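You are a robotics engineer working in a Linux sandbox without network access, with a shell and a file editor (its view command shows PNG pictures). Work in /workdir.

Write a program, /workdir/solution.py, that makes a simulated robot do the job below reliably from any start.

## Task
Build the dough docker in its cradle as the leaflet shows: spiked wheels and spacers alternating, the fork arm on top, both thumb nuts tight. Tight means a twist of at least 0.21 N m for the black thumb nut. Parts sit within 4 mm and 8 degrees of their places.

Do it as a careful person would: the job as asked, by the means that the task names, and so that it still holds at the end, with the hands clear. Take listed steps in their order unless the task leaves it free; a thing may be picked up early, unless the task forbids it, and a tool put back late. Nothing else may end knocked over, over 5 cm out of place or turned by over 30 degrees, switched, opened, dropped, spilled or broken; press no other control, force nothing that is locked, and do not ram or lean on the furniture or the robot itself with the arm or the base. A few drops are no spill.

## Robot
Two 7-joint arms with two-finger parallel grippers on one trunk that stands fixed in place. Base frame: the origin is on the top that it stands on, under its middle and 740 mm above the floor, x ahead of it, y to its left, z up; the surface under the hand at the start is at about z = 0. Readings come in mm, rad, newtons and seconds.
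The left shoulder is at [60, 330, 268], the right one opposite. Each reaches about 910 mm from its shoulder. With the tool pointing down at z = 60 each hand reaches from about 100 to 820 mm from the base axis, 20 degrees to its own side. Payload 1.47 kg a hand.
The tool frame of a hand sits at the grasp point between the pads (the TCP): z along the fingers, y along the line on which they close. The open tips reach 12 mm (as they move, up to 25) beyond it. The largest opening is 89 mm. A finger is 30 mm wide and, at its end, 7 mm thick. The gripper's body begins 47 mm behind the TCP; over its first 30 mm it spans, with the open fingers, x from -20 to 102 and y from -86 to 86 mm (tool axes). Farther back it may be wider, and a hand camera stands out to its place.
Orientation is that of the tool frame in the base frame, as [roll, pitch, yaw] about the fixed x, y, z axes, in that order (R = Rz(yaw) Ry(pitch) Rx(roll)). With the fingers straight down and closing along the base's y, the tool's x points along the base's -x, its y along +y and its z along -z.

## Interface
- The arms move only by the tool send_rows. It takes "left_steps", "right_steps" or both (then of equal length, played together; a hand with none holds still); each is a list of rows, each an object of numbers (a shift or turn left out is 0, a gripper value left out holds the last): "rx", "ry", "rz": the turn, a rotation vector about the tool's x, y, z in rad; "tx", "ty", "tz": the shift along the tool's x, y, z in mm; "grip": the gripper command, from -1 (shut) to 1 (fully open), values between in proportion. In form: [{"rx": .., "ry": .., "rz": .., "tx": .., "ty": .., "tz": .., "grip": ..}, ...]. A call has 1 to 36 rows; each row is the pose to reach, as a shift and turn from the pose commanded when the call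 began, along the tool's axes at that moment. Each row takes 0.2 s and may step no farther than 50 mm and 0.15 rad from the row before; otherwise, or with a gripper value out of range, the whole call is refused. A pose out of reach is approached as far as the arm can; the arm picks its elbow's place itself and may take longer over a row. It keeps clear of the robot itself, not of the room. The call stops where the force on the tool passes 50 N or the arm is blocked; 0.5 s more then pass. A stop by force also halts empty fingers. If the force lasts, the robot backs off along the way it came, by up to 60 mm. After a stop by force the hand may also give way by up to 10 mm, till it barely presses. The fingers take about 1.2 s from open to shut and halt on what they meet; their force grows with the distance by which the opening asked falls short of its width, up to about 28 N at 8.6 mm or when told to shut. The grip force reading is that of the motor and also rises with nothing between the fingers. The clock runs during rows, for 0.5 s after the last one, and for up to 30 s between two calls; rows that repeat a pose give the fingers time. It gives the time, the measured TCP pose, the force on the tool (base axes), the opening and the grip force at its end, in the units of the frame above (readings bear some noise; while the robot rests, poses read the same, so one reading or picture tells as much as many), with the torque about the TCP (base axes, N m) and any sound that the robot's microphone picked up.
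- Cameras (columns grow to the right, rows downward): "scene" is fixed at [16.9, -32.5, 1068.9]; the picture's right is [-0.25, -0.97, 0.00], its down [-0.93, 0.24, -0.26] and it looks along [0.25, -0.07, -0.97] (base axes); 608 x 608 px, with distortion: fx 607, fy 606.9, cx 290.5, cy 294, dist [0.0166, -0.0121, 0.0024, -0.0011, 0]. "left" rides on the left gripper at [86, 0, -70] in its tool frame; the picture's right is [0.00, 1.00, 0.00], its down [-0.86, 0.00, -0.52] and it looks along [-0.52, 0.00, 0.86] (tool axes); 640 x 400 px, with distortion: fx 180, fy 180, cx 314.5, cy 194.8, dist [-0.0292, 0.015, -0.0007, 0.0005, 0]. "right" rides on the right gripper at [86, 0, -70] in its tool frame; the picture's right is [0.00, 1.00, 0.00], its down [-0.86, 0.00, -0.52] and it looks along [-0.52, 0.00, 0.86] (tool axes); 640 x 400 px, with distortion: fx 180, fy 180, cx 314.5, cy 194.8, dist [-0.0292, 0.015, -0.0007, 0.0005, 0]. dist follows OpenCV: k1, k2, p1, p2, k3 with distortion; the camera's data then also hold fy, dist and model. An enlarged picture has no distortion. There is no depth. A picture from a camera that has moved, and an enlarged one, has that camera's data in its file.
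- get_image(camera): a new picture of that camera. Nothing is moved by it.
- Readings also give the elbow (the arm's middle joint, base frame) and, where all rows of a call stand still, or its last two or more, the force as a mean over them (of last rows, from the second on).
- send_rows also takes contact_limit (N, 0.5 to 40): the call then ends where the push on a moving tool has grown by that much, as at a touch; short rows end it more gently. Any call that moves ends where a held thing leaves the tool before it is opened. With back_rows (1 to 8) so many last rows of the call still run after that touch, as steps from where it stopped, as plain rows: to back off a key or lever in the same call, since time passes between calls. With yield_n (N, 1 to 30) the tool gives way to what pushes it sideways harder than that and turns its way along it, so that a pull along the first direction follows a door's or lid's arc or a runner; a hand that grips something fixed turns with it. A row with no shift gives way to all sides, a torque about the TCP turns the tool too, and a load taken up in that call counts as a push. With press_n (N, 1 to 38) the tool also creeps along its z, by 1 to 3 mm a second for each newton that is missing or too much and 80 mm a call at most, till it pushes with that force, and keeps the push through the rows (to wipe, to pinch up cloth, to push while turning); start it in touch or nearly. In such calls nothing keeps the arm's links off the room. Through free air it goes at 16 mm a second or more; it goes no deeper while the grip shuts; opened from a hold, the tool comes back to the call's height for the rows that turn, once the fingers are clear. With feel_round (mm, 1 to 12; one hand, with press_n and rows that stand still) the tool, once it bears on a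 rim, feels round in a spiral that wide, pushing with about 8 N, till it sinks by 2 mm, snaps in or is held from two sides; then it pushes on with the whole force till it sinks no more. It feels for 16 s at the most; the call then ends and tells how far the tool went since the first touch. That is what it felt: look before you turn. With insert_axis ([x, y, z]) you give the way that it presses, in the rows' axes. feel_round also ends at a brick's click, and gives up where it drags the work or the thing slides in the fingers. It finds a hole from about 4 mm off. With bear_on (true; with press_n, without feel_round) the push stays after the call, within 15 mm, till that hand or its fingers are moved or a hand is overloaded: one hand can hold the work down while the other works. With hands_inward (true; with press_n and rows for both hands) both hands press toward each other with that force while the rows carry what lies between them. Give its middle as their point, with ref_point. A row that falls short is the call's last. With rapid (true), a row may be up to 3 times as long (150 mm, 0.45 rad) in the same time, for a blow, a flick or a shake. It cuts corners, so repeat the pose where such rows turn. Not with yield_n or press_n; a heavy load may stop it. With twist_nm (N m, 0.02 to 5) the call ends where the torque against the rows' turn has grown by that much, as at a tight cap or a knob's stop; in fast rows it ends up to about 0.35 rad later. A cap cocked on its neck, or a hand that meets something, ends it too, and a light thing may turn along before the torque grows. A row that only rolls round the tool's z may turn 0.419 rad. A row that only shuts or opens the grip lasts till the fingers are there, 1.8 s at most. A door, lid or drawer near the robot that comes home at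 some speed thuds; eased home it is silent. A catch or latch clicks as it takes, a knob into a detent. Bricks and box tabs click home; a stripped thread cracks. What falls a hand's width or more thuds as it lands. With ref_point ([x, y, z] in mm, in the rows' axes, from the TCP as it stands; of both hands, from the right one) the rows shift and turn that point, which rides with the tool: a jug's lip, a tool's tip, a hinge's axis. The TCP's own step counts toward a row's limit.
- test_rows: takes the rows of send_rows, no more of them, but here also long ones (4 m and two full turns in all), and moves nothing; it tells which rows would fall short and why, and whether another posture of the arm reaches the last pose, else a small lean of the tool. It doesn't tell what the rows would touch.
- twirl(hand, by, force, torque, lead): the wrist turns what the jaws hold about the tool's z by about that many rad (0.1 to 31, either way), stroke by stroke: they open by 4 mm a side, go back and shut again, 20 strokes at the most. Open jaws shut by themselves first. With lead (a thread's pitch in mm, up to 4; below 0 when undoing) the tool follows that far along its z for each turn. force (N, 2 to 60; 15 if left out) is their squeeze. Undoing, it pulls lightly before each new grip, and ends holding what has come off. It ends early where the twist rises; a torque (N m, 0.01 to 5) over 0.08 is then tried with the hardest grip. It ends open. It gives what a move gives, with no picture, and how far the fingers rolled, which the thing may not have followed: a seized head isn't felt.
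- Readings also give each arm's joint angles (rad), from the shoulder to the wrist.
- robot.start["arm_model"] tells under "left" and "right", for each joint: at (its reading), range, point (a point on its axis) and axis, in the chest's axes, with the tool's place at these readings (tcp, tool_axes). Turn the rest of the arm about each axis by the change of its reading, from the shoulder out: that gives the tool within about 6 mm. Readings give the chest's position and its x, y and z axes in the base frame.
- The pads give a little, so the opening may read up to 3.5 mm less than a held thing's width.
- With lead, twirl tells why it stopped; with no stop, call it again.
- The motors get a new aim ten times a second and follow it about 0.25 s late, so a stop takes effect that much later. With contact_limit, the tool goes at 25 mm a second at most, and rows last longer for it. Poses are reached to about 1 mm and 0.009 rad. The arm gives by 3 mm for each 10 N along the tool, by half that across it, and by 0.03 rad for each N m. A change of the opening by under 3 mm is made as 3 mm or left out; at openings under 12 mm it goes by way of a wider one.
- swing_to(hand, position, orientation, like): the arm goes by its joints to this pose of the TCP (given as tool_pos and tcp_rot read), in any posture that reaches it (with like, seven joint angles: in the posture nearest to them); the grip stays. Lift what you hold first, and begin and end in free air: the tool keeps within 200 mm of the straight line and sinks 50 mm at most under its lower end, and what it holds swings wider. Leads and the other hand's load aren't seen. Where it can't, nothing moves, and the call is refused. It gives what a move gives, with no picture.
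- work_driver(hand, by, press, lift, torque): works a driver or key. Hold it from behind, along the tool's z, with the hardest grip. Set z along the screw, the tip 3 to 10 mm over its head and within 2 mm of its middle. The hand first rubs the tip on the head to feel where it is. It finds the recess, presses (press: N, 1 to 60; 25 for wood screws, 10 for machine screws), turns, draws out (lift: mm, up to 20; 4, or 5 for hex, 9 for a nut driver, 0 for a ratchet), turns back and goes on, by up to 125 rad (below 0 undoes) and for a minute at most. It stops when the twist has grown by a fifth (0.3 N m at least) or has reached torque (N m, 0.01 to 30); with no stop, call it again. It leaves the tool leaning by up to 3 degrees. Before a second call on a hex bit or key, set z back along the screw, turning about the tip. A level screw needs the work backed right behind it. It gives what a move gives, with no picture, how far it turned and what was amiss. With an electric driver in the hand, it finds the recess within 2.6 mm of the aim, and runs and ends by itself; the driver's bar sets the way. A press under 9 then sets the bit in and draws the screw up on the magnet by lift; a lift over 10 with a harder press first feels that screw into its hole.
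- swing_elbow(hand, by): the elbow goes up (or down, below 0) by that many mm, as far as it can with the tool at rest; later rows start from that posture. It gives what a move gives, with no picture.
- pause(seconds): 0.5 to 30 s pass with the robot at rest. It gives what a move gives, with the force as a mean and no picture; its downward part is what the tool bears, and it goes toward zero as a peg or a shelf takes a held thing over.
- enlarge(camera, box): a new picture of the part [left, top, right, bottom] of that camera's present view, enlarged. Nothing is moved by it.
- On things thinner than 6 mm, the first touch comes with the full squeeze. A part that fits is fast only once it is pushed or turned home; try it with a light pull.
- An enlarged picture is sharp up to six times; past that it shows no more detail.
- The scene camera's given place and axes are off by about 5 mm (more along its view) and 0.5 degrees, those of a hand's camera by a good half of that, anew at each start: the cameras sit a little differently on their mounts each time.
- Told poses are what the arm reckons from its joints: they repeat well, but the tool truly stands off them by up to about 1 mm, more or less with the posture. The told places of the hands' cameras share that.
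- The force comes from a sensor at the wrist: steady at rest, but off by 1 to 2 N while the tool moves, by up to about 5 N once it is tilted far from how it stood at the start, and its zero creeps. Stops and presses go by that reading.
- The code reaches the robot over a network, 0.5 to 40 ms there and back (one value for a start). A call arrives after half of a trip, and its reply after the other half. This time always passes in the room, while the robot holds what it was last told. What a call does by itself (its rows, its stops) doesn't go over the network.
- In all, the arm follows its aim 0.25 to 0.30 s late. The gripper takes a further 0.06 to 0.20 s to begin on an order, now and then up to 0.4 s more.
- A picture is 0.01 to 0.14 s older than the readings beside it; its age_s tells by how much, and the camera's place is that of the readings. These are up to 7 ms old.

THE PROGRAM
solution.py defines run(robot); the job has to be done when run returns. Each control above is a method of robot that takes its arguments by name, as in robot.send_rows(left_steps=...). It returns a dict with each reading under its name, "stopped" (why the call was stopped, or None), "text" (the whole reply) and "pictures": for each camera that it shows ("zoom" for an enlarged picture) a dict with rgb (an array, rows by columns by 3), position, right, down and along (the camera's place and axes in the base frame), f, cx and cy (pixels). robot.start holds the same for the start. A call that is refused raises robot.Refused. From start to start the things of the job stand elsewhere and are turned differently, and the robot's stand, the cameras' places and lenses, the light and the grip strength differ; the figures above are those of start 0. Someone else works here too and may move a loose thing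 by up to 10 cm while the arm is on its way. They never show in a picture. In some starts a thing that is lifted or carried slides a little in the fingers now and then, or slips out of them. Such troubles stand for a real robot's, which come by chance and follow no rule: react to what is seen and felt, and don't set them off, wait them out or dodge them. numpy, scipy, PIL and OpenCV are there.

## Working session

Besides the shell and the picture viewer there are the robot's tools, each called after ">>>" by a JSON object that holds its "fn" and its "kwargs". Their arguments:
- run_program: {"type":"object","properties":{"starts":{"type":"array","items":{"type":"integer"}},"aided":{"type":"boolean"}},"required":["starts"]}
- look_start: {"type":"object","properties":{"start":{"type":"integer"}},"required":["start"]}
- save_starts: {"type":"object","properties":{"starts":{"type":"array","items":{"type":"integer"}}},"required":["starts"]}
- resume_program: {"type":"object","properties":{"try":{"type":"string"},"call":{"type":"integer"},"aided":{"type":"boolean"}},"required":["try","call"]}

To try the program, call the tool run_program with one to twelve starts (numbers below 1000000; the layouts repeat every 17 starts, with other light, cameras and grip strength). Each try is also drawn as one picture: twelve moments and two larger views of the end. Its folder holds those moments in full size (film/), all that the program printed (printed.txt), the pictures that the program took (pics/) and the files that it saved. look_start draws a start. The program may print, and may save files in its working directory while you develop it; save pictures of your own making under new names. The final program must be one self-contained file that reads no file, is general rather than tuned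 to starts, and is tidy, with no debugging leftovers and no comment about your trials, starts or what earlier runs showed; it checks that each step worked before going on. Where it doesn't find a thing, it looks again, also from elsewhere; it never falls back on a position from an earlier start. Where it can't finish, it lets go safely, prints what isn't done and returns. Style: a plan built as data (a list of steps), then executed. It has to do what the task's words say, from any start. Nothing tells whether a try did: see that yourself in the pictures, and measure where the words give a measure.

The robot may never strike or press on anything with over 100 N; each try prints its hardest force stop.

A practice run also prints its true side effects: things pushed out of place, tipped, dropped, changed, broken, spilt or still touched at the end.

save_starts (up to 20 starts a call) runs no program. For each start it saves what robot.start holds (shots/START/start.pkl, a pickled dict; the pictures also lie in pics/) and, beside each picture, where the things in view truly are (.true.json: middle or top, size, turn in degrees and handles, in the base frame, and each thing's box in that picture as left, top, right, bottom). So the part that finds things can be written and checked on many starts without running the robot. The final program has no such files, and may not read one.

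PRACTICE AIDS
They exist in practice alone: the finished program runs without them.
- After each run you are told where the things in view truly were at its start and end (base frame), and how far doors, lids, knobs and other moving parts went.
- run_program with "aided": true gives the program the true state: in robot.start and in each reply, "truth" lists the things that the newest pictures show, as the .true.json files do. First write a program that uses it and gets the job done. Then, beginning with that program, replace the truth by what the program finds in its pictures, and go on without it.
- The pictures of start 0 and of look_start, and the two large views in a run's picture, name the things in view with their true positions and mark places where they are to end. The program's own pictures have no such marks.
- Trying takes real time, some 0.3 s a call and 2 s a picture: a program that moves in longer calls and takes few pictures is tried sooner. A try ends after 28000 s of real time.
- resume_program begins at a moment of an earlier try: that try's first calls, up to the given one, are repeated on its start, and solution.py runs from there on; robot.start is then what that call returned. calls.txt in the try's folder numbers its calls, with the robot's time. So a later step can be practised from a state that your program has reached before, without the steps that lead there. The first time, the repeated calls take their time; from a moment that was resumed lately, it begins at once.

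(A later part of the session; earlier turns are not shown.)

```bash
cd /workdir && cat src/h_scout.py src/j_plan.py
```

```text
# ---------------------------------------------------------------- finding things

KINDS = (CRADLE, FRAME, WHEEL, SPACER, FORK, NUT)
TILE = grid(np.linspace(-150, 150, 5), np.linspace(-160, 160, 5), [0])


class Scout:
    """Finds the things with the hands' cameras and keeps the bench's knowledge of them fresh."""

    def __init__(self, robot, bench, pilot):
        self.robot, self.bench, self.pilot = robot, bench, pilot
        self.surveyed = False

    def look(self, arm, thing, points=None, margin=16.0):
        """A view of a thing from where the hand is, framing all of it or just some points."""
        points = thing.hull if points is None else points
        around = points[::5, None] + margin * compass(np.arange(4) * math.pi / 2)
        return arm.look(around.reshape(-1, 3)).behind(self.bench.solids(thing))

    def views_of(self, thing):
        """Goes to see a thing from two sides, as far as that can be done."""
        views, arms = [], self.bench.arms
        for _ in range(2):
            arm = self.pilot.go_and_see(thing.hull, self.bench.solids(thing), arms, [view.eye for view in views])
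            if arm:
                views.append(self.look(arm, thing))
                arms = [arm]
        return views

    def tiles(self, middles):
        """Goes to see the area round each point; returns the arm, its view and the area for each."""
        tiles = []
        for middle in middles:
            area = apply(upright((*middle[:2], BOARD_TOP), yaw_of(self.bench.board)), TILE)
            arm = self.pilot.go_and_see(area, self.bench.solids(), self.bench.arms, height=290.0)
            if arm:
                tiles.append((arm, arm.look(area), area))
        return tiles

    def sweep(self, rows=(-110, 90), columns=(-375, -125, 125, 375)):
        """Tiles over the whole board and the top around it."""
        middles = [(x, y, 0) for index, y in enumerate(columns) for x in rows[::(-1) ** index]]
        return self.tiles(apply(self.bench.board, middles))

    def hints(self, shape, sightings, flat_only):
        """Poses at which a shape seems to lie among the spots seen, the likeliest first."""
        found = []
        for spot, view in sightings:
            if self.is_vacant(spot):
                score, frame = recognise(shape, spot, [view], flat_only=flat_only)
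                if score > (SURE if flat_only else HINT):
                    found.append(((score - HINT) * view.shows(apply(frame, shape.hull)).mean() ** 2, frame))
        say('hints', shape.name, flat_only, [(round(s, 2), f[:3, 3].round().tolist()) for s, f in sorted(found, key=lambda e: -e[0])][:14])
        return [frame for _, frame in sorted(found, key=lambda entry: -entry[0])]

    def sightings(self, shape, tiles):
        return [(spot, view.behind(self.bench.solids())) for _, view, area in tiles
                for spot in spots(shape, view.behind(self.bench.solids()), area)]

    def is_vacant(self, frame):
        return is_clear(frame[None, :3, 3], self.bench.solids(), 2)

    def examine(self, shape, guess):
        """Looks at a likely place from two sides, and notes the thing if it is there."""
        views = self.views_of(Thing(shape, guess))
        score, frame = recognise(shape, guess, views, radius=12) if views else (0.0, guess)
        say('EXAMINE', shape.name, round(score, 2), frame[:3, 3], 'yaw %.1f tilt %.1f' % (math.degrees(yaw_of(frame)), math.degrees(tilt_of(frame))))
        if score > SURE and self.is_vacant(frame):
            self.bench.add(Thing(shape, frame))

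    def find(self, shape, tiles):
        """Examines the places where the tiles seem to show a shape, until none of its kind is missing."""
        tried, sightings = [], self.sightings(shape, tiles)
        for flat_only in (True, False):
            for guess in self.hints(shape, sightings, flat_only):
                weights = ((1,), (5 * (shape.size > 100),))
                if self.is_vacant(guess) and all(np.linalg.norm(twist_between(other, guess) * weights) > 12 for other in tried):
                    tried.append(guess)
                    self.examine(shape, guess)
                if self.bench.missing(shape) <= 0:
                    return

    def search(self, *rounds):
        """Looks for whatever is missing: in the given rounds of tiles, then all over from two sets of viewpoints."""
        for take_tiles in (*rounds, lambda: self.sweep((-210, -10, 170), (-480, -240, 0, 240, 480)), self.sweep):
            wanted = [shape for shape in KINDS if self.bench.missing(shape) > 0]
            if wanted:
                tiles = take_tiles()
                for shape in wanted:
                    self.find(shape, tiles)

    def search_near(self, place):
        self.search(lambda: self.tiles([place]), self.sweep)

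    def calibrate(self, arm, guess):
        """Works out how the hand's camera truly sits, from six views of the cradle; returns the cradle's pose."""
        cradle, views, fits = Thing(CRADLE, guess), [], []
        for index in range(6):
            if self.pilot.go_and_see(cradle.hull, self.bench.rig, [arm], [view.eye for view in views[-1:]],
                                     heading=index * math.pi / 3, height=(255.0, 330.0)[index % 2]):
                views.append(self.look(arm, cradle))
        for turn in (0, math.pi):
            copies = [copy.copy(view) for view in views]
            level = upright((*guess[:2, 3], BOARD_TOP - CRADLE.foot(np.eye(4))), yaw_of(guess) + turn)
            frame, mend = fit(CRADLE, level, copies, LYING * (1, 1, 0, 1, 1, 1), 8.0, CAMERA_PLAY)
            fits.append((support(CRADLE, frame, copies), frame, mend))
        score, frame, mend = max(fits, key=lambda entry: entry[0])
        say('CALIBRATE', arm.name, [round(f[0], 2) for f in fits], frame[:3, 3], 'tilt %.2f' % math.degrees(tilt_of(frame)), mend[:3, 3], np.degrees(turn_of(mend)))
        if score < SURE + 0.1:
            raise Trouble(f"the {arm.name} camera's views of the cradle do not agree")
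        arm.mend = arm.mend @ mend
        return frame

    def level(self):
        """Corrects the cameras' heights, so that the things that lie flat rest on their floors."""
        gaps = [thing.shape.gap(upright(thing.position)) for thing in self.bench.things if tilt_of(thing.frame) < 0.05]
        gap = float(np.median(gaps + [0.0]))
        say('LEVEL', gap, np.array(gaps))
        for item in self.bench.things + self.bench.holders:
            item.frame = shifted(item.frame, -gap * UP)
        for arm in self.bench.arms:
            arm.mend = inverse(arm.mount) @ pose((0, 0, gap)) @ arm.mount @ arm.mend

    def survey(self):
        """Finds the board, tunes both cameras and finds all the things."""
        bench = self.bench
        bench.things, bench.holders = [], []
        for arm in bench.arms:
            arm.mend = np.eye(4)
        pictures = [self.robot.get_image(camera=camera)["pictures"][camera] for camera in ("scene", "left", "right")]
        bench.board = board_pose([View(picture) for picture in pictures])
        if bench.board is None:
            raise Trouble("the board is not to be seen")
        self.pilot.choose_parking()
        tiles = self.sweep()
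        guesses = self.hints(CRADLE, self.sightings(CRADLE, tiles), flat_only=False)
        if not guesses:
            raise Trouble("the cradle is not to be seen")
        for arm in sorted(bench.arms, key=lambda arm: arm.parked):
            guesses[0] = self.calibrate(arm, guesses[0])
        bench.add(Thing(CRADLE, guesses[0]))
        for arm, view, _ in tiles:
            view.frame = view.frame @ arm.mend
        bench.board = fit(BOARD, bench.board, [view.behind(bench.rig) for _, view, _ in tiles], BOARD_PLAY, 25)[0]
        say('BOARD', bench.board[:3, 3], math.degrees(yaw_of(bench.board)))
        self.search(lambda: tiles)
        self.level()
        self.surveyed = True

    def follow(self, thing, views):
        """Refines a thing's pose from fresh views, and forgets the thing if it is no longer there."""
        score, frame = best_match(thing.shape, [thing.frame], level_shifts(6), views, SETTLED)
        say('follow', thing.shape.name, round(score, 2), frame[:3, 3], 'by', frame[:3, 3] - thing.position, np.degrees(twist_between(thing.frame, frame)[1]))
        if score < SURE - 0.08:
            self.bench.things.remove(thing)
            raise Trouble(f"the {thing.shape.name} is no longer where it was")
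        thing.frame = frame


# ---------------------------------------------------------------- the job

def make_plan():
    """The leaflet's steps in their order."""
    plan = [Step("frame in the cradle", FRAME, CRADLE, SEAT, POCKET_DEPTH)]
    height = COLLAR_TOP
    for index in range(WHEEL.count + SPACER.count):
        shape = (WHEEL, SPACER)[index % 2]
        half = -shape.foot(np.eye(4))
        plan.append(Step(f"{shape.name} {index // 2 + 1} on the axle", shape, FRAME,
                         AXLE @ pose((0, 0, height + half)), STUD_TOP))
        height += 2 * half
    plan.append(Step("fork arm on the studs", FORK, FRAME, (AXLE + POST) / 2 @ pose((0, 0, SHOULDER + 3)), STUD_TOP))
    for name, column in (("axle", AXLE), ("post", POST)):
        plan.append(Step(f"thumb nut tight on the {name}", NUT, FRAME, column @ pose((0, 0, SHOULDER + 15)),
                         STUD_TOP, thread=5.4))
    return plan


def run(robot):
    readings = dict(robot.start)
    bench = Bench(robot.start, [Arm(robot, readings, name) for name in ("right", "left")])
    pilot = Pilot(bench)
    fitter = Fitter(bench, pilot, Scout(robot, bench, pilot))
    plan = make_plan()
    while plan and fitter.accomplish(plan[0]):
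        plan.pop(0)
    fitter.withdraw()
    print("Not done: " + "; ".join(step.words for step in plan) + "." if plan else "The dough docker is built.")
```

```bash
cd /workdir && cat src/i_fitter.py
```

```text
# ---------------------------------------------------------------- handling the parts

ATTEMPTS = 8
TIGHTENING = 0.3        # N m, comfortably over the 0.21 asked for
THREAD_PITCH = 1.0
LEANS = np.radians(np.arange(-180, 180, 15))
STEEPEST = -0.55        # the tool's z points at least this much downward in a grasp
LAYING_LEANS = (-0.7, 0.85)
# Where a part that catches on its guide is tried next, along the tool's x and y; it is sighted anew for each row.
TAPS = (((0, 0), (0, 0), (0.7, 0), (-0.7, 0)),
        ((0, 0), (0, 0.7), (0, -0.7), (1.4, 0), (-1.4, 0)),
        ((0, 0), (0.8, 0.8), (-0.8, -0.8), (0.8, -0.8), (-0.8, 0.8), (2.2, 0), (-2.2, 0)))


@dataclass(eq=False)
class Step:
    """One part to be fitted."""
    words: str
    shape: Shape
    host: Shape
    seat: np.ndarray        # the part's final pose in the host's axes
    guide_top: float        # the height, on the host, of the pocket's rim or of the stud's tip
    thread: float = 0.0     # how far above its seat it comes to rest before it is screwed down

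    @property
    def entry(self):
        """The height above the seat at which the part hangs just clear of its guide."""
        return self.guide_top + 12 - self.shape.foot(self.seat)

    def release(self, grasp):
        """The height above the seat at which the stud would come too near the gripper's body."""
        return max(self.guide_top - 40 - (self.seat @ grasp)[2, 3], 0.0)

    def at(self, host, seat, height):
        return host.frame @ pose((0, 0, height)) @ seat


def grasp_pose(shape, turn, bite, lean, offset=0.0):
    """The tool's pose on a part, in the part's axes."""
    reach = tip_reach(shape.width) - bite
    return upright(0, turn) @ shape.grip @ pose(turn=(0, lean, 0)) @ pose((-offset, 0, -reach))


def righted(thing):
    """The same pose of a part with its better side up: square on its floor if it lies flat, and else,
    if the part is round, with its y axis level."""
    shape, frame = thing.shape, thing.frame
    if shape.reversible and frame[2, 2] < 0:
        frame = frame @ pose(turn=(math.pi, 0, 0))
    flat = upright(thing.position, yaw_of(frame))
    if tilt_of(frame) < 0.04 and abs(shape.gap(flat)) < 2:
        return shifted(flat, -shape.gap(flat) * UP)
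    return frame if shape.period else frame @ upright(0, math.atan2(frame[2, 1], frame[2, 0]))


class Fitter:
    """Picks the parts up and fits them."""

    def __init__(self, bench, pilot, scout):
        self.bench, self.pilot, self.scout = bench, pilot, scout
        self.failed = []        # tool poses at which a pick came to nothing
        self.taken_from = None  # where the part in the hand lay

    # ---- planning

    def awkwardness(self, arm, tool):
        """Low where the last joint stands near its middle."""
        inward = arm.kinematics.shoulder - tool[:3, 3]
        return abs(wrap(heading_of(tool) - math.atan2(inward[1], inward[0])))

    def way_in(self, arm, step, load):
        """For a load in the hand: the seat, the route to it and a posture from which to sight it, or None."""
        host, grasp = self.bench.the(step.host), inverse(load.frame)
        release = step.release(grasp)

        def cost(seat):
            beside_post = abs(abs(heading_of(seat @ grasp)) - 2.3)
            return beside_post + 0.3 * self.awkwardness(arm, host.frame @ seat @ grasp)

        for seat in sorted((step.seat @ upright(0, turn) for turn in step.shape.turns), key=cost):
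            route = self.pilot.route(arm, step.at(host, seat, release) @ grasp, load, TIGHT, step.entry - release)
            for aside in (0.55, -0.55) if route else ():
                lookout = shifted(route.top, 85 * compass(heading_of(route.top) + aside))
                joints = arm.kinematics.trace(route.joints, route.top, lookout, 0.08)
                if joints is not None and is_clear(apply(lookout, arm.cloud), self.pilot.obstacles(arm), 8):
                    return seat, route, lookout, joints
        return None

    def way_to(self, arm, thing, grasp, spare):
        goal = thing.frame @ grasp
        if any(np.linalg.norm(twist_between(other, goal) * ((1,), (30,))) < 10 for other in self.failed):
            return None
        return self.pilot.route(arm, goal, Thing(thing.shape, inverse(grasp)), spare, spared=[thing])

    def square_hold(self, arm, style, thing, spare):
        """A grasp from which the part can be fitted and the route to it, or None."""
        grasps = [grasp_pose(thing.shape, turn, *style) for turn in thing.shape.turns]
        for grasp in sorted(grasps, key=lambda grasp: self.awkwardness(arm, thing.frame @ grasp)):
            route = (thing.frame @ grasp)[2, 2] < STEEPEST and self.way_to(arm, thing, grasp, spare)
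            if route:
                return grasp, route
        return None

    def any_hold(self, arm, thing):
        """The grasp from which a part can best be laid down flat, and the route to it, or None."""
        shape, options = thing.shape, []
        near = [solid for solid in self.bench.obstacles(thing) if solid.distance(thing.position) < 70]
        tips = np.vstack([hand_cloud(shape.width + play, TIGHT) for play in (0, JAW_PLAY)])
        tips = tips[tips[:, 2] > tip_reach(shape.width) - 14]
        offsets, bites = grid((0, 6, -6, 10, -10, 12.5, -12.5), np.arange(8, 1.4, -0.5)).T
        depths = np.minimum(bites, FINGER_HALF_WIDTH - np.abs(offsets))
        points = tips + np.column_stack([-offsets, 0 * bites, bites])[:, None]
        for turn, lean in itertools.product(shape.turns, LEANS):
            tool = thing.frame @ grasp_pose(shape, turn, 0.0, lean)
            if tool[2, 2] < STEEPEST and abs(tool[2, 1]) < 0.5:
                free = np.all([solid.distance(apply(tool, points)).min(1) > 0.35 for solid in near], axis=0)
                best = np.argmax(depths * free)
                left_over = abs(lean - np.clip(lean, *LAYING_LEANS))
                cost = (10 * left_over + abs(lean) + 3 * abs(tool[2, 1]) + 3 / depths[best]
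                        + 0.2 * self.awkwardness(arm, tool))
                if np.any(free):
                    options.append((cost, grasp_pose(shape, turn, bites[best], lean, offsets[best])))
        for _, grasp in sorted(options, key=lambda option: option[0]):
            route = self.way_to(arm, thing, grasp, TIGHT)
            if route:
                return grasp, route
        return None

    def way_down(self, arm, load, taker):
        """A route on which to lay a load on a free spot of the board within the taker's easy reach, or None."""
        bench, shape = self.bench, load.shape
        if shape is FRAME:      # it stays upright only on its own stand
            return self.pilot.route(arm, self.taken_from @ inverse(load.frame), load, TIGHT)
        spots = apply(bench.board, grid(np.arange(-120, 121, 20), np.arange(-400, 401, 20), [0]))
        crowd = bench.holders + bench.solids()
        room = np.min([solid.distance(spots + height * UP) for solid in crowd for height in (5, 60, 120)], axis=0)
        for hand in (arm, taker):
            distance = np.linalg.norm((spots - hand.kinematics.shoulder)[:, :2], axis=1)
            room[(distance < 270) | (distance > 610)] = 0
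        costs = np.linalg.norm(spots - arm.tool[:3, 3], axis=1) / 5 - np.minimum(room - shape.size, 55)
        axis = load.frame[:3, 2]
        lean = np.clip(math.atan2(axis[0], -axis[2]), *LAYING_LEANS)
        cloud = np.vstack([hand_cloud(shape.width), load.hull])
        for index in [index for index in np.argsort(costs) if room[index] > shape.size + 15][:40]:
            tools = [tool_pose(spots[index], heading, lean) for heading in np.arange(12) * math.pi / 6]
            for tool in sorted(tools, key=lambda tool: self.awkwardness(arm, tool)):
                tool = shifted(tool, spots[index] - (tool @ load.frame)[:3, 3])
                tool = shifted(tool, (BOARD_TOP + 1 - apply(tool, cloud)[:, 2].min()) * UP)
                route = self.pilot.route(arm, tool, load, TIGHT)
                if route:
                    return route
        return None

    # ---- moving

    def settle(self, arm, goal, short=3.0):
        """Goes gently down to a goal; a touch a little short of it is good enough."""
        if arm.line(goal, 2.5, contact_limit=5.0) and np.linalg.norm(goal[:3, 3] - arm.tool[:3, 3]) > short:
            raise Trouble(f"the {arm.name} hand met something on its way down")

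    def pick(self, arm, thing, grasp, route):
        shape = thing.shape
        say('PICK', arm.name, shape.name, thing.position, 'heading %.0f tilt %.0f' % (math.degrees(heading_of(route.goal)), 180 - math.degrees(tilt_of(route.goal))), inverse(grasp)[:3, 3])
        self.failed.append(route.goal)
        self.pilot.travel(arm, route.joints, route.top, route.way_out)
        arm.open_to(shape.width + JAW_PLAY)
        views = [self.scout.look(arm, thing)]
        self.scout.follow(thing, views)
        arm.glide(shifted(thing.frame @ grasp, route.rise * UP + 20 * route.way_out))
        views.append(self.scout.look(arm, thing))
        self.scout.follow(thing, views)
        goal = thing.frame @ grasp
        arm.glide(shifted(goal, route.rise * UP))
        self.bench.things.remove(thing)
        self.settle(arm, goal)
        arm.send([{"grip": -1.0}], arm.aim)
        width = arm.opening
        if abs(width - shape.width) > 3:
            arm.open_to(shape.width + JAW_PLAY)
            raise Trouble(f"the fingers shut to {width:.0f} mm, which is not the {shape.name}")
        arm.load, self.taken_from = Thing(shape, inverse(arm.tool) @ thing.frame), thing.frame
        self.pilot.rise(arm)
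        self.failed.pop()

    def lay_down(self, arm, taker):
        """Lays what the hand holds on a free spot; returns how it should now lie."""
        load = arm.load
        route = self.way_down(arm, load, taker)
        if route is None:
            raise Trouble(f"there is no free spot for the {load.shape.name}")
        say('LAY', (route.goal @ load.frame)[:3, 3], 'tilt %.0f' % math.degrees(tilt_of(route.goal @ load.frame)))
        self.pilot.travel(arm, route.joints, route.top, route.way_out)
        arm.glide(shifted(route.goal, route.rise * UP))
        self.settle(arm, route.goal, short=15.0)
        arm.open_to(load.shape.width + JAW_PLAY)
        return arm.tool @ load.frame

    def restage(self, arm, taker):
        """Lays what the hand holds down and looks how it came to lie."""
        shape = arm.load.shape
        guess = self.lay_down(arm, taker)
        self.scout.examine(shape, guess)
        self.scout.search_near(guess[:3, 3])

    def fetch(self, step):
        """Gets a part squarely into a hand that can fit it, first moving the part if it lies awkwardly."""
        shape = step.shape
        for _ in range(5):
            arms = sorted(self.bench.arms, key=lambda arm: arm.parked)
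            takers = [(arm, style) for style in shape.styles for arm in arms
                      if self.way_in(arm, step, Thing(shape, inverse(grasp_pose(shape, 0.0, *style))))]
            if not takers:
                raise Trouble(f"neither hand can reach the {shape.name}'s place")
            self.bench.the(shape)
            host = self.bench.the(step.host)
            parts = sorted(self.bench.all_of(shape), key=lambda part: level_distance(part.position, host.position))
            for part in parts:
                part.frame = righted(part)
            for spare, part, (arm, style) in itertools.product((ROOMY, TIGHT), parts, takers):
                hold = self.square_hold(arm, style, part, spare)
                if hold:
                    self.pick(arm, part, *hold)
                    return arm
            self.move_aside(parts, takers[0][0])
        raise Trouble(f"the {shape.name} will not lie so that it can be taken")

    def move_aside(self, parts, taker):
        for part in parts:
            for arm in sorted(self.bench.arms, key=lambda arm: level_distance(arm.kinematics.shoulder, part.position)):
                hold = part.shape is not FRAME and self.any_hold(arm, part)
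                if hold:
                    self.pick(arm, part, *hold)
                    self.restage(arm, taker)
                    return
        self.failed.clear()
        raise Trouble(f"neither hand can get hold of the {parts[0].shape.name}")

    def sight(self, arm, host, views):
        """Measures anew where the host stands and how the part sits in the fingers."""
        load, tool = arm.load, arm.tool
        held = Thing(load.shape, tool @ load.frame)
        underside = held.hull[held.hull[:, 2] < held.hull[:, 2].min() + 12]
        guides = host.hull[np.linalg.norm((host.hull - underside.mean(0)) * (1, 1, 2), axis=1) < 95]
        view = self.scout.look(arm, host, np.vstack([underside, guides]), 6.0)
        self.scout.follow(host, views + [view.behind(held.solids)])
        pad = pose((0, 0, tip_reach(load.shape.width) - 5))
        pitches = np.linspace(-0.2, 0.2, 2 * math.ceil(load.shape.size / 12) + 1)
        guesses = [tool @ pad @ pose(turn=(0, pitch, 0)) @ inverse(pad) @ load.frame for pitch in pitches]
        slides = np.arange(-9, 9.1, 1.5)
        score, frame = best_match(load.shape, guesses, grid(slides, [0], slides) @ tool[:3, :3].T, [view], HELD)
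        say('held', round(score, 2), (inverse(tool) @ frame)[:3, 3], 'by', (inverse(tool) @ frame - load.frame)[:3, 3], np.degrees(tool[:3, :3].T @ turn_of(frame @ inverse(held.frame))))
        if score < HINT:
            raise Trouble(f"the {load.shape.name} cannot be made out in the fingers")
        load.frame = inverse(tool) @ frame

    def insert(self, arm, step):
        """Lowers the part in the hand onto its guide and lets go; returns its seat."""
        host, load = self.bench.the(step.host), arm.load
        way = self.way_in(arm, step, load)
        if way is None:
            raise Trouble(f"the {step.shape.name} cannot be fitted the way it is held")
        seat, route, lookout, joints = way

        def tool_at(height):
            return step.at(host, seat, height) @ inverse(load.frame)

        self.pilot.travel(arm, joints, lookout)
        views = [self.scout.look(arm, host).behind(Thing(load.shape, arm.tool @ load.frame).solids)]
        self.scout.follow(host, views)
        arm.line(route.top)
        arm.way_out = route.way_out
        for offsets in TAPS:
            arm.glide(tool_at(step.entry + 3))
            self.sight(arm, host, views)
            release, height = step.release(inverse(load.frame)), step.entry - 8
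            for offset in offsets:
                arm.glide(tool_at(height + 4) @ pose((*offset, 0)))
                arm.line(tool_at(release or step.thread - 2.5) @ pose((*offset, 0)), 2.0, contact_limit=4.0)
                height = (inverse(host.frame @ seat) @ arm.tool @ load.frame)[2, 3]
                say('height', round(height, 2), 'of', round(release, 1), step.thread, offset, 'at', (inverse(arm.tool) @ step.at(host, seat, height) - load.frame)[:2, 3] * -1)
                if height < release + step.thread + 2.5:
                    arm.open_to(step.shape.width + JAW_PLAY)
                    return seat
        raise Trouble(f"the {step.shape.name} does not go onto its place")

    def tighten(self, arm, step):
        """Screws a nut down until the wrist feels the tightening torque."""
        host, height = self.bench.the(step.host), step.thread
        for _ in range(8):
            turn = heading_of(inverse(host.frame) @ arm.tool)
            centred = step.at(host, step.seat, height) @ grasp_pose(step.shape, turn, *step.shape.styles[0])
            arm.glide(shifted(centred, 4 * UP))
            self.settle(arm, centred)
            stopped = arm.call("twirl", hand=arm.name, by=15, force=15, torque=TIGHTENING, lead=THREAD_PITCH)
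            if stopped and "torque" in stopped:
                return
            if stopped:
                raise Trouble(f"turning the nut was stopped: {stopped}")
            height = max(height - THREAD_PITCH * arm.readings["fingers rolled"] / (2 * math.pi), 0.0)
        raise Trouble("the nut turns without getting tight")

    def check(self, arm, step, seat):
        """Sees that the part sits on its seat, and books it as built."""
        bench, shape, host = self.bench, step.shape, self.bench.the(step.host)
        self.pilot.rise(arm)
        for take_views in (lambda: [self.scout.look(arm, host, Thing(shape, host.frame @ seat).hull, 25.0)],
                           lambda: self.scout.views_of(host)):
            views = take_views()
            guesses = [host.frame @ seat @ upright(0, turn) for turn in (0, -0.17, 0.17)]
            shifts = np.arange(-3, step.entry, 1.5)[:, None] * host.frame[:3, 2]
            score, frame = best_match(shape, guesses, shifts, [view.behind(host.solids) for view in views], LYING)
            error = inverse(host.frame @ seat) @ frame
            say('CHECK', step.words, round(score, 2), error[:3, 3], np.degrees(turn_of(error)))
            if score > HINT and np.linalg.norm(error[:3, 3]) < 3 and tilt_of(error) < 0.1:
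                if shape is FRAME:
                    bench.things.remove(host)
                    bench.things.append(Thing(FRAME, frame))
                    bench.built.append(Thing(CRADLE, inverse(frame) @ host.frame))
                else:
                    bench.built.append(Thing(shape, seat))
                return
        if score > SURE:
            bench.things.append(Thing(shape, frame))
        raise Trouble(f"the {shape.name} is not on its seat")

    def perform(self, step):
        arm = next((arm for arm in self.bench.arms if arm.load), None) or self.fetch(step)
        seat = self.insert(arm, step)
        if step.thread:
            self.tighten(arm, step)
        self.check(arm, step, seat)

    def take_stock(self):
        """Takes the hand up and finds what is missing; if nothing is, what the hand holds is laid down to be
        taken afresh."""
        arm = min(self.bench.arms, key=lambda arm: arm.parked)
        self.pilot.rise(arm)
        if not self.scout.surveyed:
            self.scout.survey()
        elif any(self.bench.missing(shape) > 0 for shape in KINDS):
            self.scout.search_near(arm.tool[:3, 3])
        elif arm.load and arm.load.shape is not FRAME:
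            self.restage(arm, arm)

    def accomplish(self, step):
        """Tries a step until it is done or the attempts are used up; tells whether it is done."""
        for attempt in range(ATTEMPTS):
            try:
                if attempt or not self.scout.surveyed:
                    self.take_stock()
                self.perform(step)
                return True
            except Trouble as trouble:
                print(f"Trouble with the {step.words}: {trouble}.")
        return False

    def withdraw(self):
        """Leaves the hands empty and clear of the work."""
        for arm in sorted(self.bench.arms, key=lambda arm: arm.parked) if self.scout.surveyed else ():
            try:
                if arm.load:
                    self.lay_down(arm, arm)
                self.pilot.park(arm)
            except Trouble as trouble:
                print(f"Trouble in withdrawing: {trouble}.")
```

```bash
cd /workdir && cat spy.py d2.py dims.py sheet.py tr.sh t11.py; ls runs | tail -12; nproc; free -g
```

```text
# ======== development recorder
import pickle as _pickle, time as _time, traceback as _tb, os as _os
np.set_printoptions(precision=2, suppress=True, linewidth=200)
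_LOG = []
_OUT = []
_T = {}
def say(*a):
    _OUT.append(' '.join(str(x) for x in a))
class Spy:
    def __init__(s, robot):
        s._r = robot; s.start = robot.start; s.Refused = robot.Refused; s.n = 0; s.state = dict(robot.start)
        if 'left' not in robot.start['pictures']:
            s.start = dict(robot.start); s.start['pictures'] = {c: robot.get_image(camera=c)['pictures'][c] for c in ('left', 'right', 'scene')}; s.n = 3
    def __getattr__(s, name):
        def call(**kw):
            t0 = _time.time()
            try: r = getattr(s._r, name)(**kw)
            except s.Refused as e:
                say('REFUSED', name, e); raise
            s.n += 1; _T[name] = _T.get(name, 0) + _time.time() - t0
            s.state.update(r)
            rec = {k: v for k, v in r.items() if k != 'pictures'}
            rec['pictures'] = {c: {k: v for k, v in p.items() if k != 'rgb'} for c, p in r.get('pictures', {}).items()}
            for c, p in r.get('pictures', {}).items(): rec['pictures'][c]['png'] = cv2.imencode('.png', p['rgb'])[1]
            _LOG.append(dict(n=s.n, call=name, args=kw, reply=rec, state={k: v for k, v in s.state.items() if k not in ('pictures', 'text', 'truth', 'arm_model')}))
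            h = kw.get('hand') or ('left' if 'left_steps' in kw else 'right')
            if 't' in r:
                opts = {k: v for k, v in kw.items() if not k.endswith('steps') and k not in ('hand', 'like', 'position', 'orientation')}
                extra = [l for l in r['text'].split('\n') if not l.startswith(('t:', 'left_', 'right_', 'chest', 'left joints allow', 'right joints allow'))]
                say('#%d %.0fs %s %s' % (s.n, r['t'], name[:5], h[0]), opts or '', r[h + '_tool_pos'], 'F', r[h + '_wrist_force'], 'M', r[h + '_moment'], 'w', r[h + '_grip_width'], r[h + '_grasp_force'], *extra)
            else: say('#%d %s' % (s.n, name), kw.get('camera', ''), r['text'][:200] if name == 'test_rows' else '')
            return r
        return call
_real_run = run
_print = print
def print(*a):
    say('>>', *a); _print(*a)
def run(robot):
    spy = Spy(robot); t0 = _time.time()
    try: _real_run(spy)
    except Exception:
        say(_tb.format_exc()); _print(_tb.format_exc()[-700:])
    finally:
        say('TIME', round(_time.time() - t0), {k: round(v) for k, v in _T.items()}, 'cpu', round(_time.process_time()), 'MB', __import__('resource').getrusage(0).ru_maxrss // 1000, _time.ctime(t0))
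        start = dict(spy.start)
        _pickle.dump(dict(start=start, calls=_LOG), open('log.pkl', 'wb'))
        open('trace.txt', 'w').write('\n'.join(_OUT) + '\n')
import pickle,glob,json,re,math,numpy as np,cv2
from PIL import Image
from dev import tile, truth, start
import core
from core import *
np.set_printoptions(precision=2,suppress=True,linewidth=200)
def load(run,st=None):
    f=sorted(glob.glob(f'runs/{run:03d}_start{"*" if st is None else st}/log.pkl'))[0]
    D=pickle.load(open(f,'rb')); D['pics']={}
    for c in D['calls']:
        for k,p in c['reply']['pictures'].items():
            p['rgb']=cv2.imdecode(p['png'],1); p['cam']=c['args']['camera']; p['state']=c['state']; D['pics'][c['n']]=p
    return D
def view_old(D,n,mend=np.eye(4)):
    p=D['pics'][n]; c=p['cam']
    if c=='scene': return View(p)
    s=D['start']; T=pose(s[c+'_tool_pos'],Rotation.from_euler('xyz',s[c+'_tcp_rot']).as_rotvec())
    mount=inverse(T)@camera_frame(s['pictures'][c])
    return View(p,mend,camera_frame(p)@inverse(mount),p['state'][c+'_grip_width'])
def ortho(v,c,z,hx,hy,res,yaw=0,grid=None):
    xs=np.arange(-hx,hx,res); ys=np.arange(hy,-hy,-res); U,V=np.meshgrid(xs,ys)
    X=np.stack([c[0]+U*np.cos(yaw)-V*np.sin(yaw),c[1]+U*np.sin(yaw)+V*np.cos(yaw),0*U+z],-1)
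    uv=v.project(X).astype(np.float32)
    im=np.clip(cv2.remap(v.rgb,uv[...,0],uv[...,1],cv2.INTER_CUBIC),0,255).astype(np.uint8)
    if grid:
        for g in np.arange(-2000,2000,grid):
            u=int(round((g+hx)/res)); w=int(round((hy-g)/res))
            if 0<=u<im.shape[1]: im[::4,u]=(255,0,0); cv2.putText(im,'%g'%g,(u+2,12),0,.4,(255,255,0))
            if 0<=w<im.shape[0]: im[w,::4]=(255,0,0); cv2.putText(im,'%g'%g,(2,w-2),0,.4,(255,255,0))
    return im
def F(i): return np.array([t for t in truth(i%17) if t['name']=='docker frame'][0]['centre'])
def label(im,s):
    im=np.ascontiguousarray(im); cv2.putText(im,str(s),(4,im.shape[0]-6),0,.5,(0,255,0),1); return im
from d2 import *
from scipy.optimize import least_squares
from types import SimpleNamespace as NS
def hand(w):
    t=tip_reach(w); S=[box((-25,25),(-52,52),(-100,-44))]
    for s in (1,-1): S+=[box((-15,15),(s*w/2,s*(w/2+7)),(t-38,t)),box((-10,10),(s*w/2,s*(w/2+13)),(t-45,t-15)),box((-15,15),(s*w/2,s*(w/2+17)),(t-75,t-38)),box((-10,10),(s*w/2,s*(w/2+42)),(t-95,t-50))]
    return S
def V(D,n,mend=np.eye(4)):
    p=D['pics'][n]; c=p['cam']
    if c=='scene': return View(p)
    s=D['start']; T=pose(s[c+'_tool_pos'],Rotation.from_euler('xyz',s[c+'_tcp_rot']).as_rotvec())
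    mount=inverse(T)@camera_frame(s['pictures'][c]); tool=camera_frame(p)@inverse(mount)
    v=View(p,mend,[x.at(tool) for x in hand(p['state'][c+'_grip_width'])]); v.told=camera_frame(p); v.tool=tool; v.n=n
    return v
def bundle(make,dims,free,P,views,mend=np.eye(4),dof=(1,1,1,0,0,1),cal=False,reaches=(4,3,2,1.5,1,.7,.5,.5),jit=.3):
    dims=dict(dims); P=P.copy(); mend=mend.copy(); dof=np.array(dof,float); nv=len(views); J=np.zeros((nv,3))
    for reach in reaches:
        sh=make(NS(**dims)); obs=[]
        for v,j in zip(views,J):
            v.frame=shifted(v.told@mend,j); X,A,seen=v.outline(sh,P); idx=np.flatnonzero(seen)
            if len(idx)==0: obs.append(None); continue
            off,cl=v.edges_near(X[idx],A[idx],reach); Tg=X[idx]+A[idx]*off[:,None]
            obs.append((idx,apply(inverse(v.frame),Tg),A[idx]@v.frame[:3,:3],cl/(0.05+.4*v.grain(X[idx].mean(0)))))
        fr=free if reach<=2 else []
        def un(x):
            d=dict(dims); 
            for k,dx in zip(fr,x[12+3*nv:]): d[k]+=dx
            return d,P@pose(x[:3]*dof[:3],x[3:6]*dof[3:]/100),mend@pose(x[6:9]*cal,x[9:12]*cal/100),x[12:12+3*nv].reshape(-1,3)
        def res(x,split=False):
            d,Q,m,jj=un(x); E=placed(Q,make(NS(**d)).edges); out=[]
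            for v,o,j in zip(views,obs,jj):
                if o is None: continue
                idx,Tg,A,w=o; f=shifted(v.told@m,j); e=E[idx]; ac=unit(np.cross(e[:,3:6],e[:,:3]-f[:3,3])); X=apply(inverse(f),e[:,:3]+ac*e[:,6:])
                r=((X-Tg)*A).sum(1); c=max(reach/4,.15)
                out.append(r if split else np.sign(r)*np.sqrt(np.log1p((r/c)**2))*c*w/3)
            if split: return out
            return np.concatenate(out+[x[:12]*.05,x[12+3*nv:]*.05,jj.ravel()/jit])
        x=np.zeros(12+3*nv+len(fr)); x[12:12+3*nv]=J.ravel()
        x=least_squares(res,x,max_nfev=8).x; R=res(x,True); dims,P,mend,J=un(x)
    for v,j in zip(views,J): v.frame=shifted(v.told@mend,j)
    print('dims',{k:round(float(dims[k]),2) for k in free}); print('pose',P[:3,3],'yaw %.2f tilt %.2f'%(np.degrees(yaw_of(P)),np.degrees(tilt_of(P))),'mend',mend[:3,3],np.degrees(turn_of(mend)),'mad',np.array([np.median(np.abs(r)) for r in R]),'jit',np.abs(J).max(0))
    return dims,P,mend
def draw(v,sh,P,scale=1,crop=True,gamma=.7,size=None):
    X,A,seen=v.outline(sh,P); uv=v.project(X[seen]); im=(255*(v.rgb/255.)**gamma).astype(np.uint8); o=np.zeros(2)
    if crop and len(uv):
        lo=np.maximum(uv.min(0)-20,0).astype(int); hi=(uv.max(0)+20).astype(int); im=im[lo[1]:hi[1],lo[0]:hi[0]]; o=lo
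    if size: scale=min(size[0]/im.shape[1],size[1]/im.shape[0])
    im=cv2.resize(im,None,fx=scale,fy=scale,interpolation=cv2.INTER_CUBIC)
    for p in (uv-o+.5)*scale-.5: cv2.circle(im,tuple((p*16).astype(int).tolist()),18,(255,0,0),-1,cv2.LINE_AA,4)
    return label(im,getattr(v,'n',''))
import sys
from d2 import *
run=int(sys.argv[1]); st=int(sys.argv[2]); D=load(run,st)
ns=[int(a) for a in sys.argv[3:]] or sorted(D['pics'])
if len(ns)==2 and ns[1]<0: ns=[n for n in sorted(D['pics']) if ns[0]<=n<=-ns[1]]
cols=4 if len(ns)>6 else (3 if len(ns)>4 else 2); w={4:400,3:500,2:640}[cols]; h=w*5//8
ims=[]
for n in ns[:24]:
    im=D['pics'][n]['rgb']; k=min(w/im.shape[1],h/im.shape[0]); ims.append(label(cv2.resize(im,None,fx=k,fy=k,interpolation=cv2.INTER_AREA),n))
tile(ims,'v/a.png',cols)
#!/bin/bash
# tr.sh RUN START PATTERN before after [max]
grep -n -m${6:-1} -B${4:-12} -A${5:-3} -- "$3" runs/$(printf %03d $1)_start$2/trace.txt | cut -d- -f2- | sed -e "s/{'contact_limit': \([0-9]\).0}/c\1/" -e 's/stopped in row.*changed by as much.*/TOUCH/' -e 's/send_ //' -e 's/ M \[[^]]*\]//' -e 's/^[0-9]*://' | cut -c1-${W:-190}
from dims import *
D=load(20,1)
ns=sorted(D['pics']); print([(n,D['pics'][n]['cam'][0]) for n in ns[:22]])
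for t in truth(1):
    if 'cradle' in t['name'] or 'frame' in t['name']: print(t)
cal={h:[n for n in ns[8:20] if D['pics'][n]['cam']==h] for h in ('right','left')}
g=upright((481,-241,23),math.radians(176.4))@pose((-34.8,0,0))
for h in cal:
  for z in (23,21):
    views=[V(D,n) for n in cal[h]]; g[2,3]=z
    fr,m=fit(CRADLE,g,views,LYING*(1,1,0,2,2,1),8.0,CAMERA_PLAY)
    print(h,z,round(support(CRADLE,fr,views),2),fr[:3,3],np.degrees(turn_of(upright(0,-yaw_of(fr))@fr)),m[:3,3],np.degrees(turn_of(m)))
    if h=='right': M=m; FR=fr
ims=[]
for n in (135,138,148):
    v=V(D,n,M); held=v.tool@inverse(grasp_pose(FRAME)); 
    vb=v.behind(Thing(FRAME,held).solids)
    s,f=best_match(CRADLE,[FR],level_shifts(6),[vb],SETTLED); print(n,'cradle',round(s,2),f[:3,3],'nofit',support(CRADLE,FR,[vb]))
    s,h=best_match(FRAME,[held],grid([-1.5,0,1.5],[0],[0]),[v],HELD); print('  held',round(s,2),(inverse(v.tool)@h)[:3,3],np.degrees(turn_of(inverse(held)@h)),'rel',(inverse(f@SEAT)@h)[:3,3])
    ims+= [draw(vb,CRADLE,f,crop=False),draw(v,FRAME,h,crop=False)]
tile(ims[2:],'v/a.png',2)
print('---')
ims=[]
for st in (1,0):
  D=load(20,st); ns=sorted(D['pics'])
  cal=[n for n in ns[8:20] if D['pics'][n]['cam']=='right']
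  g=(upright((481,-241,21),math.radians(176.4)) if st else upright((329,-205,23),math.radians(36.6)))@pose((-34.8,0,0))
  FR,M=fit(CRADLE,g,[V(D,n) for n in cal],LYING*(1,1,0,2,2,1),8.0,CAMERA_PLAY)
  for n in ns[-2 if st==0 else -3:]:
    v=V(D,n,M); tool=v.tool; lf=inverse(grasp_pose(FRAME)); held=tool@lf
    vb=v.behind(Thing(FRAME,held).solids)
    s,f=best_match(CRADLE,[FR],level_shifts(6),[vb],SETTLED); print(n,'cradle',round(s,2),f[:3,3],'nofit',support(CRADLE,FR,[vb]))
    pad = pose((0, 0, tip_reach(27) - 5)); pitches = np.linspace(-0.2, 0.2, 2 * math.ceil(FRAME.size / 12) + 1)
    guesses = [tool @ pad @ pose(turn=(0, pitch, 0)) @ inverse(pad) @ lf for pitch in pitches]
    slides = np.arange(-9, 9.1, 1.5)
    s,h=best_match(FRAME, guesses, grid(slides, [0], slides) @ tool[:3, :3].T, [v], HELD); print('  held',round(s,2),(inverse(v.tool)@h)[:3,3],np.degrees(turn_of(inverse(held)@h)),'rel',(inverse(f@SEAT)@h)[:3,3])
    ims+= [draw(vb,CRADLE,f,crop=False),draw(v,FRAME,h,crop=False)]
tile(ims[2:4]+ims[-2:],'v/a.png',2)
020_start1
020_start16
020_start6
021_start9
022_start17
022_start18
022_start23
022_start24
022_start26
022_start27
022_start29
022_start33
2
               total        used        free      shared  buff/cache   available
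Mem:               3           0           3           0           0           3
Swap:              0           0           0
```

```bash
cd /workdir && for s in 17 18 23 24 26 27 29 33; do echo == $s; grep -n -i "trouble\|Not done\|is built" runs/022_start$s/trace.txt | cut -c1-220 | head -14; done
```

```text
== 17
297:>> Trouble with the spacer 1 on the axle: the spacer does not go onto its place.
593:>> Trouble with the spacer 5 on the axle: the right hand fell short of its aim.
598:>> Trouble with the spacer 5 on the axle: the right arm refused: it found no way there; nothing moved.
601:>> Trouble with the spacer 5 on the axle: the right arm refused: it found no way there; nothing moved.
604:>> Trouble with the spacer 5 on the axle: the right arm refused: it found no way there; nothing moved.
610:>> Trouble with the spacer 5 on the axle: the right hand fell short of its aim.
612:>> Trouble with the spacer 5 on the axle: the right hand fell short of its aim.
617:>> Trouble with the spacer 5 on the axle: the right arm refused: it found no way there; nothing moved.
718:>> Trouble with the spacer 5 on the axle: the spacer does not go onto its place.
729:>> Not done: spacer 5 on the axle; spiked wheel 6 on the axle; spacer 6 on the axle; spiked wheel 7 on the axle; fork arm on the studs; thumb nut tight on the axle; thumb nut tight on the post.
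== 18
376:>> Trouble with the spacer 3 on the axle: the spacer is not on its seat.
410:>> Trouble with the spacer 3 on the axle: the spacer is not on its seat.
468:>> Trouble with the spacer 3 on the axle: the spacer is not on its seat.
502:>> Trouble with the spacer 3 on the axle: the spacer is no longer where it was.
548:>> Trouble with the spacer 3 on the axle: the fingers shut to 0 mm, which is not the spacer.
589:>> Trouble with the spacer 3 on the axle: the spacer is no longer where it was.
656:>> Trouble with the spacer 3 on the axle: the spacer is not on its seat.
749:>> Trouble with the spacer 3 on the axle: neither hand can get hold of the spacer.
751:>> Not done: spacer 3 on the axle; spiked wheel 4 on the axle; spacer 4 on the axle; spiked wheel 5 on the axle; spacer 5 on the axle; spiked wheel 6 on the axle; spacer 6 on the axle; spiked wheel 7 on the axle; for
== 23
746:>> Trouble with the thumb nut tight on the post: the thumb nut slipped out of the fingers.
796:>> Trouble in withdrawing: the right arm has no clear way there.
797:>> The dough docker is built.
== 24
773:>> The dough docker is built.
== 26
480:>> Trouble with the spacer 4 on the axle: the right hand met something on its way.
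482:>> Trouble with the spacer 4 on the axle: the right hand fell short of its aim.
484:>> Trouble with the spacer 4 on the axle: the right hand fell short of its aim.
486:>> Trouble with the spacer 4 on the axle: the right hand fell short of its aim.
488:>> Trouble with the spacer 4 on the axle: the right hand fell short of its aim.
490:>> Trouble with the spacer 4 on the axle: the right hand fell short of its aim.
492:>> Trouble with the spacer 4 on the axle: the right hand fell short of its aim.
494:>> Trouble with the spacer 4 on the axle: the right hand fell short of its aim.
497:>> Trouble in withdrawing: the right hand fell short of its aim.
498:>> Not done: spacer 4 on the axle; spiked wheel 5 on the axle; spacer 5 on the axle; spiked wheel 6 on the axle; spacer 6 on the axle; spiked wheel 7 on the axle; fork arm on the studs; thumb nut tight on the axle; t
== 27
530:>> Trouble with the spacer 6 on the axle: neither hand can get hold of the spacer.
531:>> Trouble with the spacer 6 on the axle: neither hand can get hold of the spacer.
532:>> Trouble with the spacer 6 on the axle: neither hand can get hold of the spacer.
533:>> Trouble with the spacer 6 on the axle: neither hand can get hold of the spacer.
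534:>> Trouble with the spacer 6 on the axle: neither hand can get hold of the spacer.
535:>> Trouble with the spacer 6 on the axle: neither hand can get hold of the spacer.
536:>> Trouble with the spacer 6 on the axle: neither hand can get hold of the spacer.
537:>> Trouble with the spacer 6 on the axle: neither hand can get hold of the spacer.
539:>> Not done: spacer 6 on the axle; spiked wheel 7 on the axle; fork arm on the studs; thumb nut tight on the axle; thumb nut tight on the post.
== 29
750:>> Trouble with the thumb nut tight on the axle: the right hand fell short of its aim.
756:>> Trouble with the thumb nut tight on the axle: the right hand fell short of its aim.
797:>> Trouble with the thumb nut tight on the post: the right arm refused: it found no way there; nothing moved.
800:>> Trouble with the thumb nut tight on the post: the right arm refused: it found no way there; nothing moved.
803:>> Trouble with the thumb nut tight on the post: the right arm refused: it found no way there; nothing moved.
806:>> Trouble with the thumb nut tight on the post: the right arm refused: it found no way there; nothing moved.
809:>> Trouble with the thumb nut tight on the post: the right arm refused: it found no way there; nothing moved.
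812:>> Trouble with the thumb nut tight on the post: the right arm refused: it found no way there; nothing moved.
815:>> Trouble with the thumb nut tight on the post: the right arm refused: it found no way there; nothing moved.
818:>> Trouble with the thumb nut tight on the post: the right arm refused: it found no way there; nothing moved.
820:>> Not done: thumb nut tight on the post.
== 33
802:>> Trouble with the thumb nut tight on the post: the right arm refused: it found no way there; nothing moved.
805:>> Trouble with the thumb nut tight on the post: the right arm refused: it found no way there; nothing moved.
808:>> Trouble with the thumb nut tight on the post: the right arm refused: it found no way there; nothing moved.
811:>> Trouble with the thumb nut tight on the post: the right arm refused: it found no way there; nothing moved.
814:>> Trouble with the thumb nut tight on the post: the right arm refused: it found no way there; nothing moved.
817:>> Trouble with the thumb nut tight on the post: the right arm refused: it found no way there; nothing moved.
820:>> Trouble with the thumb nut tight on the post: the right arm refused: it found no way there; nothing moved.
823:>> Trouble with the thumb nut tight on the post: the right arm refused: it found no way there; nothing moved.
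826:>> Trouble in withdrawing: the right arm refused: it found no way there; nothing moved.
827:>> Not done: thumb nut tight on the post.
```

```bash
cd /workdir && W=230 ./tr.sh 22 29 "Trouble with the thumb" 16 52 | cut -c1-260
```

```text
follow frame 0.61 [ 304.28 -183.51   23.2 ] by [-0.07 -0.11 -0.24] [ 0.07  0.02 -0.16]
held 0.85 [-0.18  0.4  22.45] by [-0.24  0.33 -0.57] [ 0.28 -0.32 -0.12]
#552 1156s r c7 [358.9, -187.5, 211.6] F [-0.2, 0.2, -2.1] w 26.0 28.2
#553 1159s r c4 [359.4, -187.1, 186.6] F [-0.5, 0.0, -0.5] w 26.0 28.1 TOUCH
height 0.27 of 0.0 0.0 (0, 0) at [-0.5  -0.14]
#554 1160s r  [359.4, -187.1, 186.6] F [-0.4, 0.1, -0.8] w 38.4 0.2
#555 1162s r c7 [358.9, -187.2, 212.2] F [-0.3, -0.1, -0.9] w 38.4 0.1
#556 1163s r  [359.1, -186.9, 252.4] F [-0.5, 0.5, -0.7] w 38.4 0.1
#557 enlarge right 
CHECK fork arm on the studs 0.84 [0.85 0.31 0.97] [0.04 0.23 0.01]
PICK right thumb nut [211.77 197.6   23.  ] heading -105 tilt 0 [ 0.    0.   20.66]
#558 1167s swing r  [211.7, 197.9, 252.6] F [-0.4, 0.3, -1.1] w 38.4 0.0
#559 1168s r  [211.7, 197.9, 252.6] F [-0.4, 0.2, -1.0] w 42.4 0.0
#560 enlarge right 
follow thumb nut 0.85 [214.18 198.16  22.89] by [ 2.41  0.56 -0.11] [-0.07  0.07  0.  ]
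#561 1169s r c7 [212.1, 197.7, 248.0] F [-0.3, 0.0, -1.1] w 42.4 0.1 right hand out of reach, approached as far as the arm can: row 1 (row 1: the arm would meet the other arm; short by 5.0 mm and 0.0 rad)
>> Trouble with the thumb nut tight on the axle: the right hand fell short of its aim.
PICK right thumb nut [214.18 198.16  23.  ] heading -135 tilt 0 [ 0.   -0.   20.66]
#562 1171s swing r  [214.4, 198.6, 253.3] F [-0.4, 0.2, -1.3] w 42.4 0.1
#563 enlarge right 
follow thumb nut 0.85 [214.3  197.91  22.93] by [ 0.11 -0.25 -0.07] [-0.17 -0.17  0.  ]
#564 1172s r c7 [214.3, 199.0, 238.3] F [-0.2, 0.1, -0.9] w 42.4 0.1 right hand out of reach, approached as far as the arm can: row 2 (row 2: the arm would meet the other arm; short by 5.0 mm and 0.0 rad)
>> Trouble with the thumb nut tight on the axle: the right hand fell short of its aim.
#565 1173s r c7 [214.4, 198.5, 251.3] F [-0.3, 0.1, -1.3] w 42.4 0.0
PICK right thumb nut [214.3  197.91  23.  ] heading -75 tilt 0 [ 0.    0.   20.66]
#566 1176s swing r  [214.4, 197.9, 253.0] F [-0.1, 0.2, -1.2] w 42.4 0.0
#567 enlarge right 
follow thumb nut 0.86 [214.31 198.21  22.94] by [ 0.01  0.3  -0.06] [-0.08 -0.02 -0.  ]
#568 1183s r c7 [214.5, 198.4, 88.5] F [-0.3, 0.3, -0.9] w 42.4 0.1
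#569 enlarge right 
follow thumb nut 0.84 [214.45 198.17  22.44] by [ 0.14 -0.04 -0.5 ] [ 0.29 -0.24  0.  ]
#570 1184s r c7 [214.5, 198.8, 68.1] F [-0.3, -0.3, -0.8] w 42.4 0.1
#571 1187s r c5 [214.2, 198.5, 42.6] F [-0.3, 0.2, -0.9] w 42.4 0.0
#572 1188s r  [214.1, 198.5, 42.8] F [-0.2, 0.4, -0.6] w 29.6 28.5
#573 1190s r c7 [214.0, 198.0, 67.6] F [-0.2, 0.5, -1.1] w 29.6 28.5
#574 1192s r  [214.1, 197.3, 252.7] F [-0.4, 0.4, -1.2] w 29.6 27.8
#575 1194s swing r  [470.3, -213.1, 253.1] F [-0.2, 0.5, -1.1] w 29.6 28.4
#576 enlarge right 
follow frame 0.78 [ 304.72 -183.39   23.2 ] by [0.44 0.12 0.  ] [-0.14 -0.03  0.24]
#577 1196s r  [388.8, -187.7, 252.3] F [-0.1, 0.5, -1.3] w 29.6 27.7
#578 1198s r c7 [389.0, -188.1, 222.0] F [-0.3, 0.4, -1.1] w 29.6 28.3
#579 enlarge right 
follow frame 0.7 [ 304.6  -183.37   23.09] by [-0.13  0.03 -0.12] [ 0.   -0.05 -0.09]
held 0.78 [-0.65  0.65 20.65] by [-0.18  0.56  0.29] [ 0.6  0.2 -0. ]
#580 1199s r c7 [388.5, -188.7, 215.5] F [-0.2, 0.5, -1.3] w 29.6 28.0
#581 1201s r c4 [388.7, -188.5, 201.1] F [-0.4, 0.2, -0.9] w 29.6 27.7 TOUCH
height 4.78 of 0.0 5.4 (0, 0) at [-0.36  0.14]
#582 1203s r  [388.7, -188.5, 201.0] F [-0.2, 0.4, -1.3] w 41.6 0.0
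#583 1203s r c7 [389.7, -188.5, 205.7] F [-0.4, 0.5, -1.2] w 41.6 0.0
#584 1204s r c5 [389.1, -188.2, 201.9] F [-0.2, 0.7, -0.8] w 41.6 0.0
#585 1258s twirl r {'by': 15, 'force': 15, 'torque': 0.3, 'lead': 1.0} [389.6, -188.9, 198.4] F [-0.5, 0.5, -1.0] w 44.4 0.0 fingers rolled: 14.992 strokes: 6
#586 1258s r c7 [388.9, -188.1, 203.6] F [-0.3, 0.5, -1.1] w 44.4 0.1
#587 1260s r c5 [389.3, -188.2, 200.0] F [-0.2, 0.5, -1.0] w 44.4 0.0
#588 1313s twirl r {'by': 15, 'force': 15, 'torque': 0.3, 'lead': 1.0} [390.1, -188.6, 197.0] F [0.1, 1.0, -1.1] w 44.4 0.0 fingers rolled: 14.992 strokes: 6
#589 1314s r c7 [389.7, -188.7, 201.3] F [0.1, 0.9, -1.2] w 44.4 0.0
#590 1315s r c5 [389.7, -188.6, 197.5] F [0.0, 0.9, -1.1] w 44.4 0.1
#591 1361s twirl r {'by': 15, 'force': 15, 'torque': 0.3, 'lead': 1.0} [388.9, -188.6, 196.3] F [-0.1, 0.9, -0.9] w 44.4 0.1 fingers rolled: 7.714 strokes: 5 stopped: the twist at the wrist rose to the torque asked for
#592 1363s r c7 [388.6, -188.3, 222.2] F [-0.1, 0.9, -0.9] w 44.4 0.1
#593 1364s r  [388.6, -189.0, 251.4] F [-0.1, 0.8, -0.8] w 44.4 0.1
#594 enlarge right 
CHECK thumb nut tight on the axle 0.85 [-0.47 -0.52 -1.02] [-0.19 -0.21 -9.74]
PICK right thumb nut [160.6  224.34  23.  ] heading -120 tilt 0 [ 0.    0.   20.66]
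REFUSED swing_to it found no way there; nothing moved
>> Trouble with the thumb nut tight on the post: the right arm refused: it found no way there; nothing moved.
PICK right thumb nut [160.6  224.34  23.  ] heading -150 tilt 0 [ 0.   -0.   20.66]
REFUSED swing_to it found no way there; nothing moved
>> Trouble with the thumb nut tight on the post: the right arm refused: it found no way there; nothing moved.
PICK right thumb nut [160.6  224.34  23.  ] heading 150 tilt 0 [ 0.   -0.   20.66]
REFUSED swing_to it found no way there; nothing moved
```

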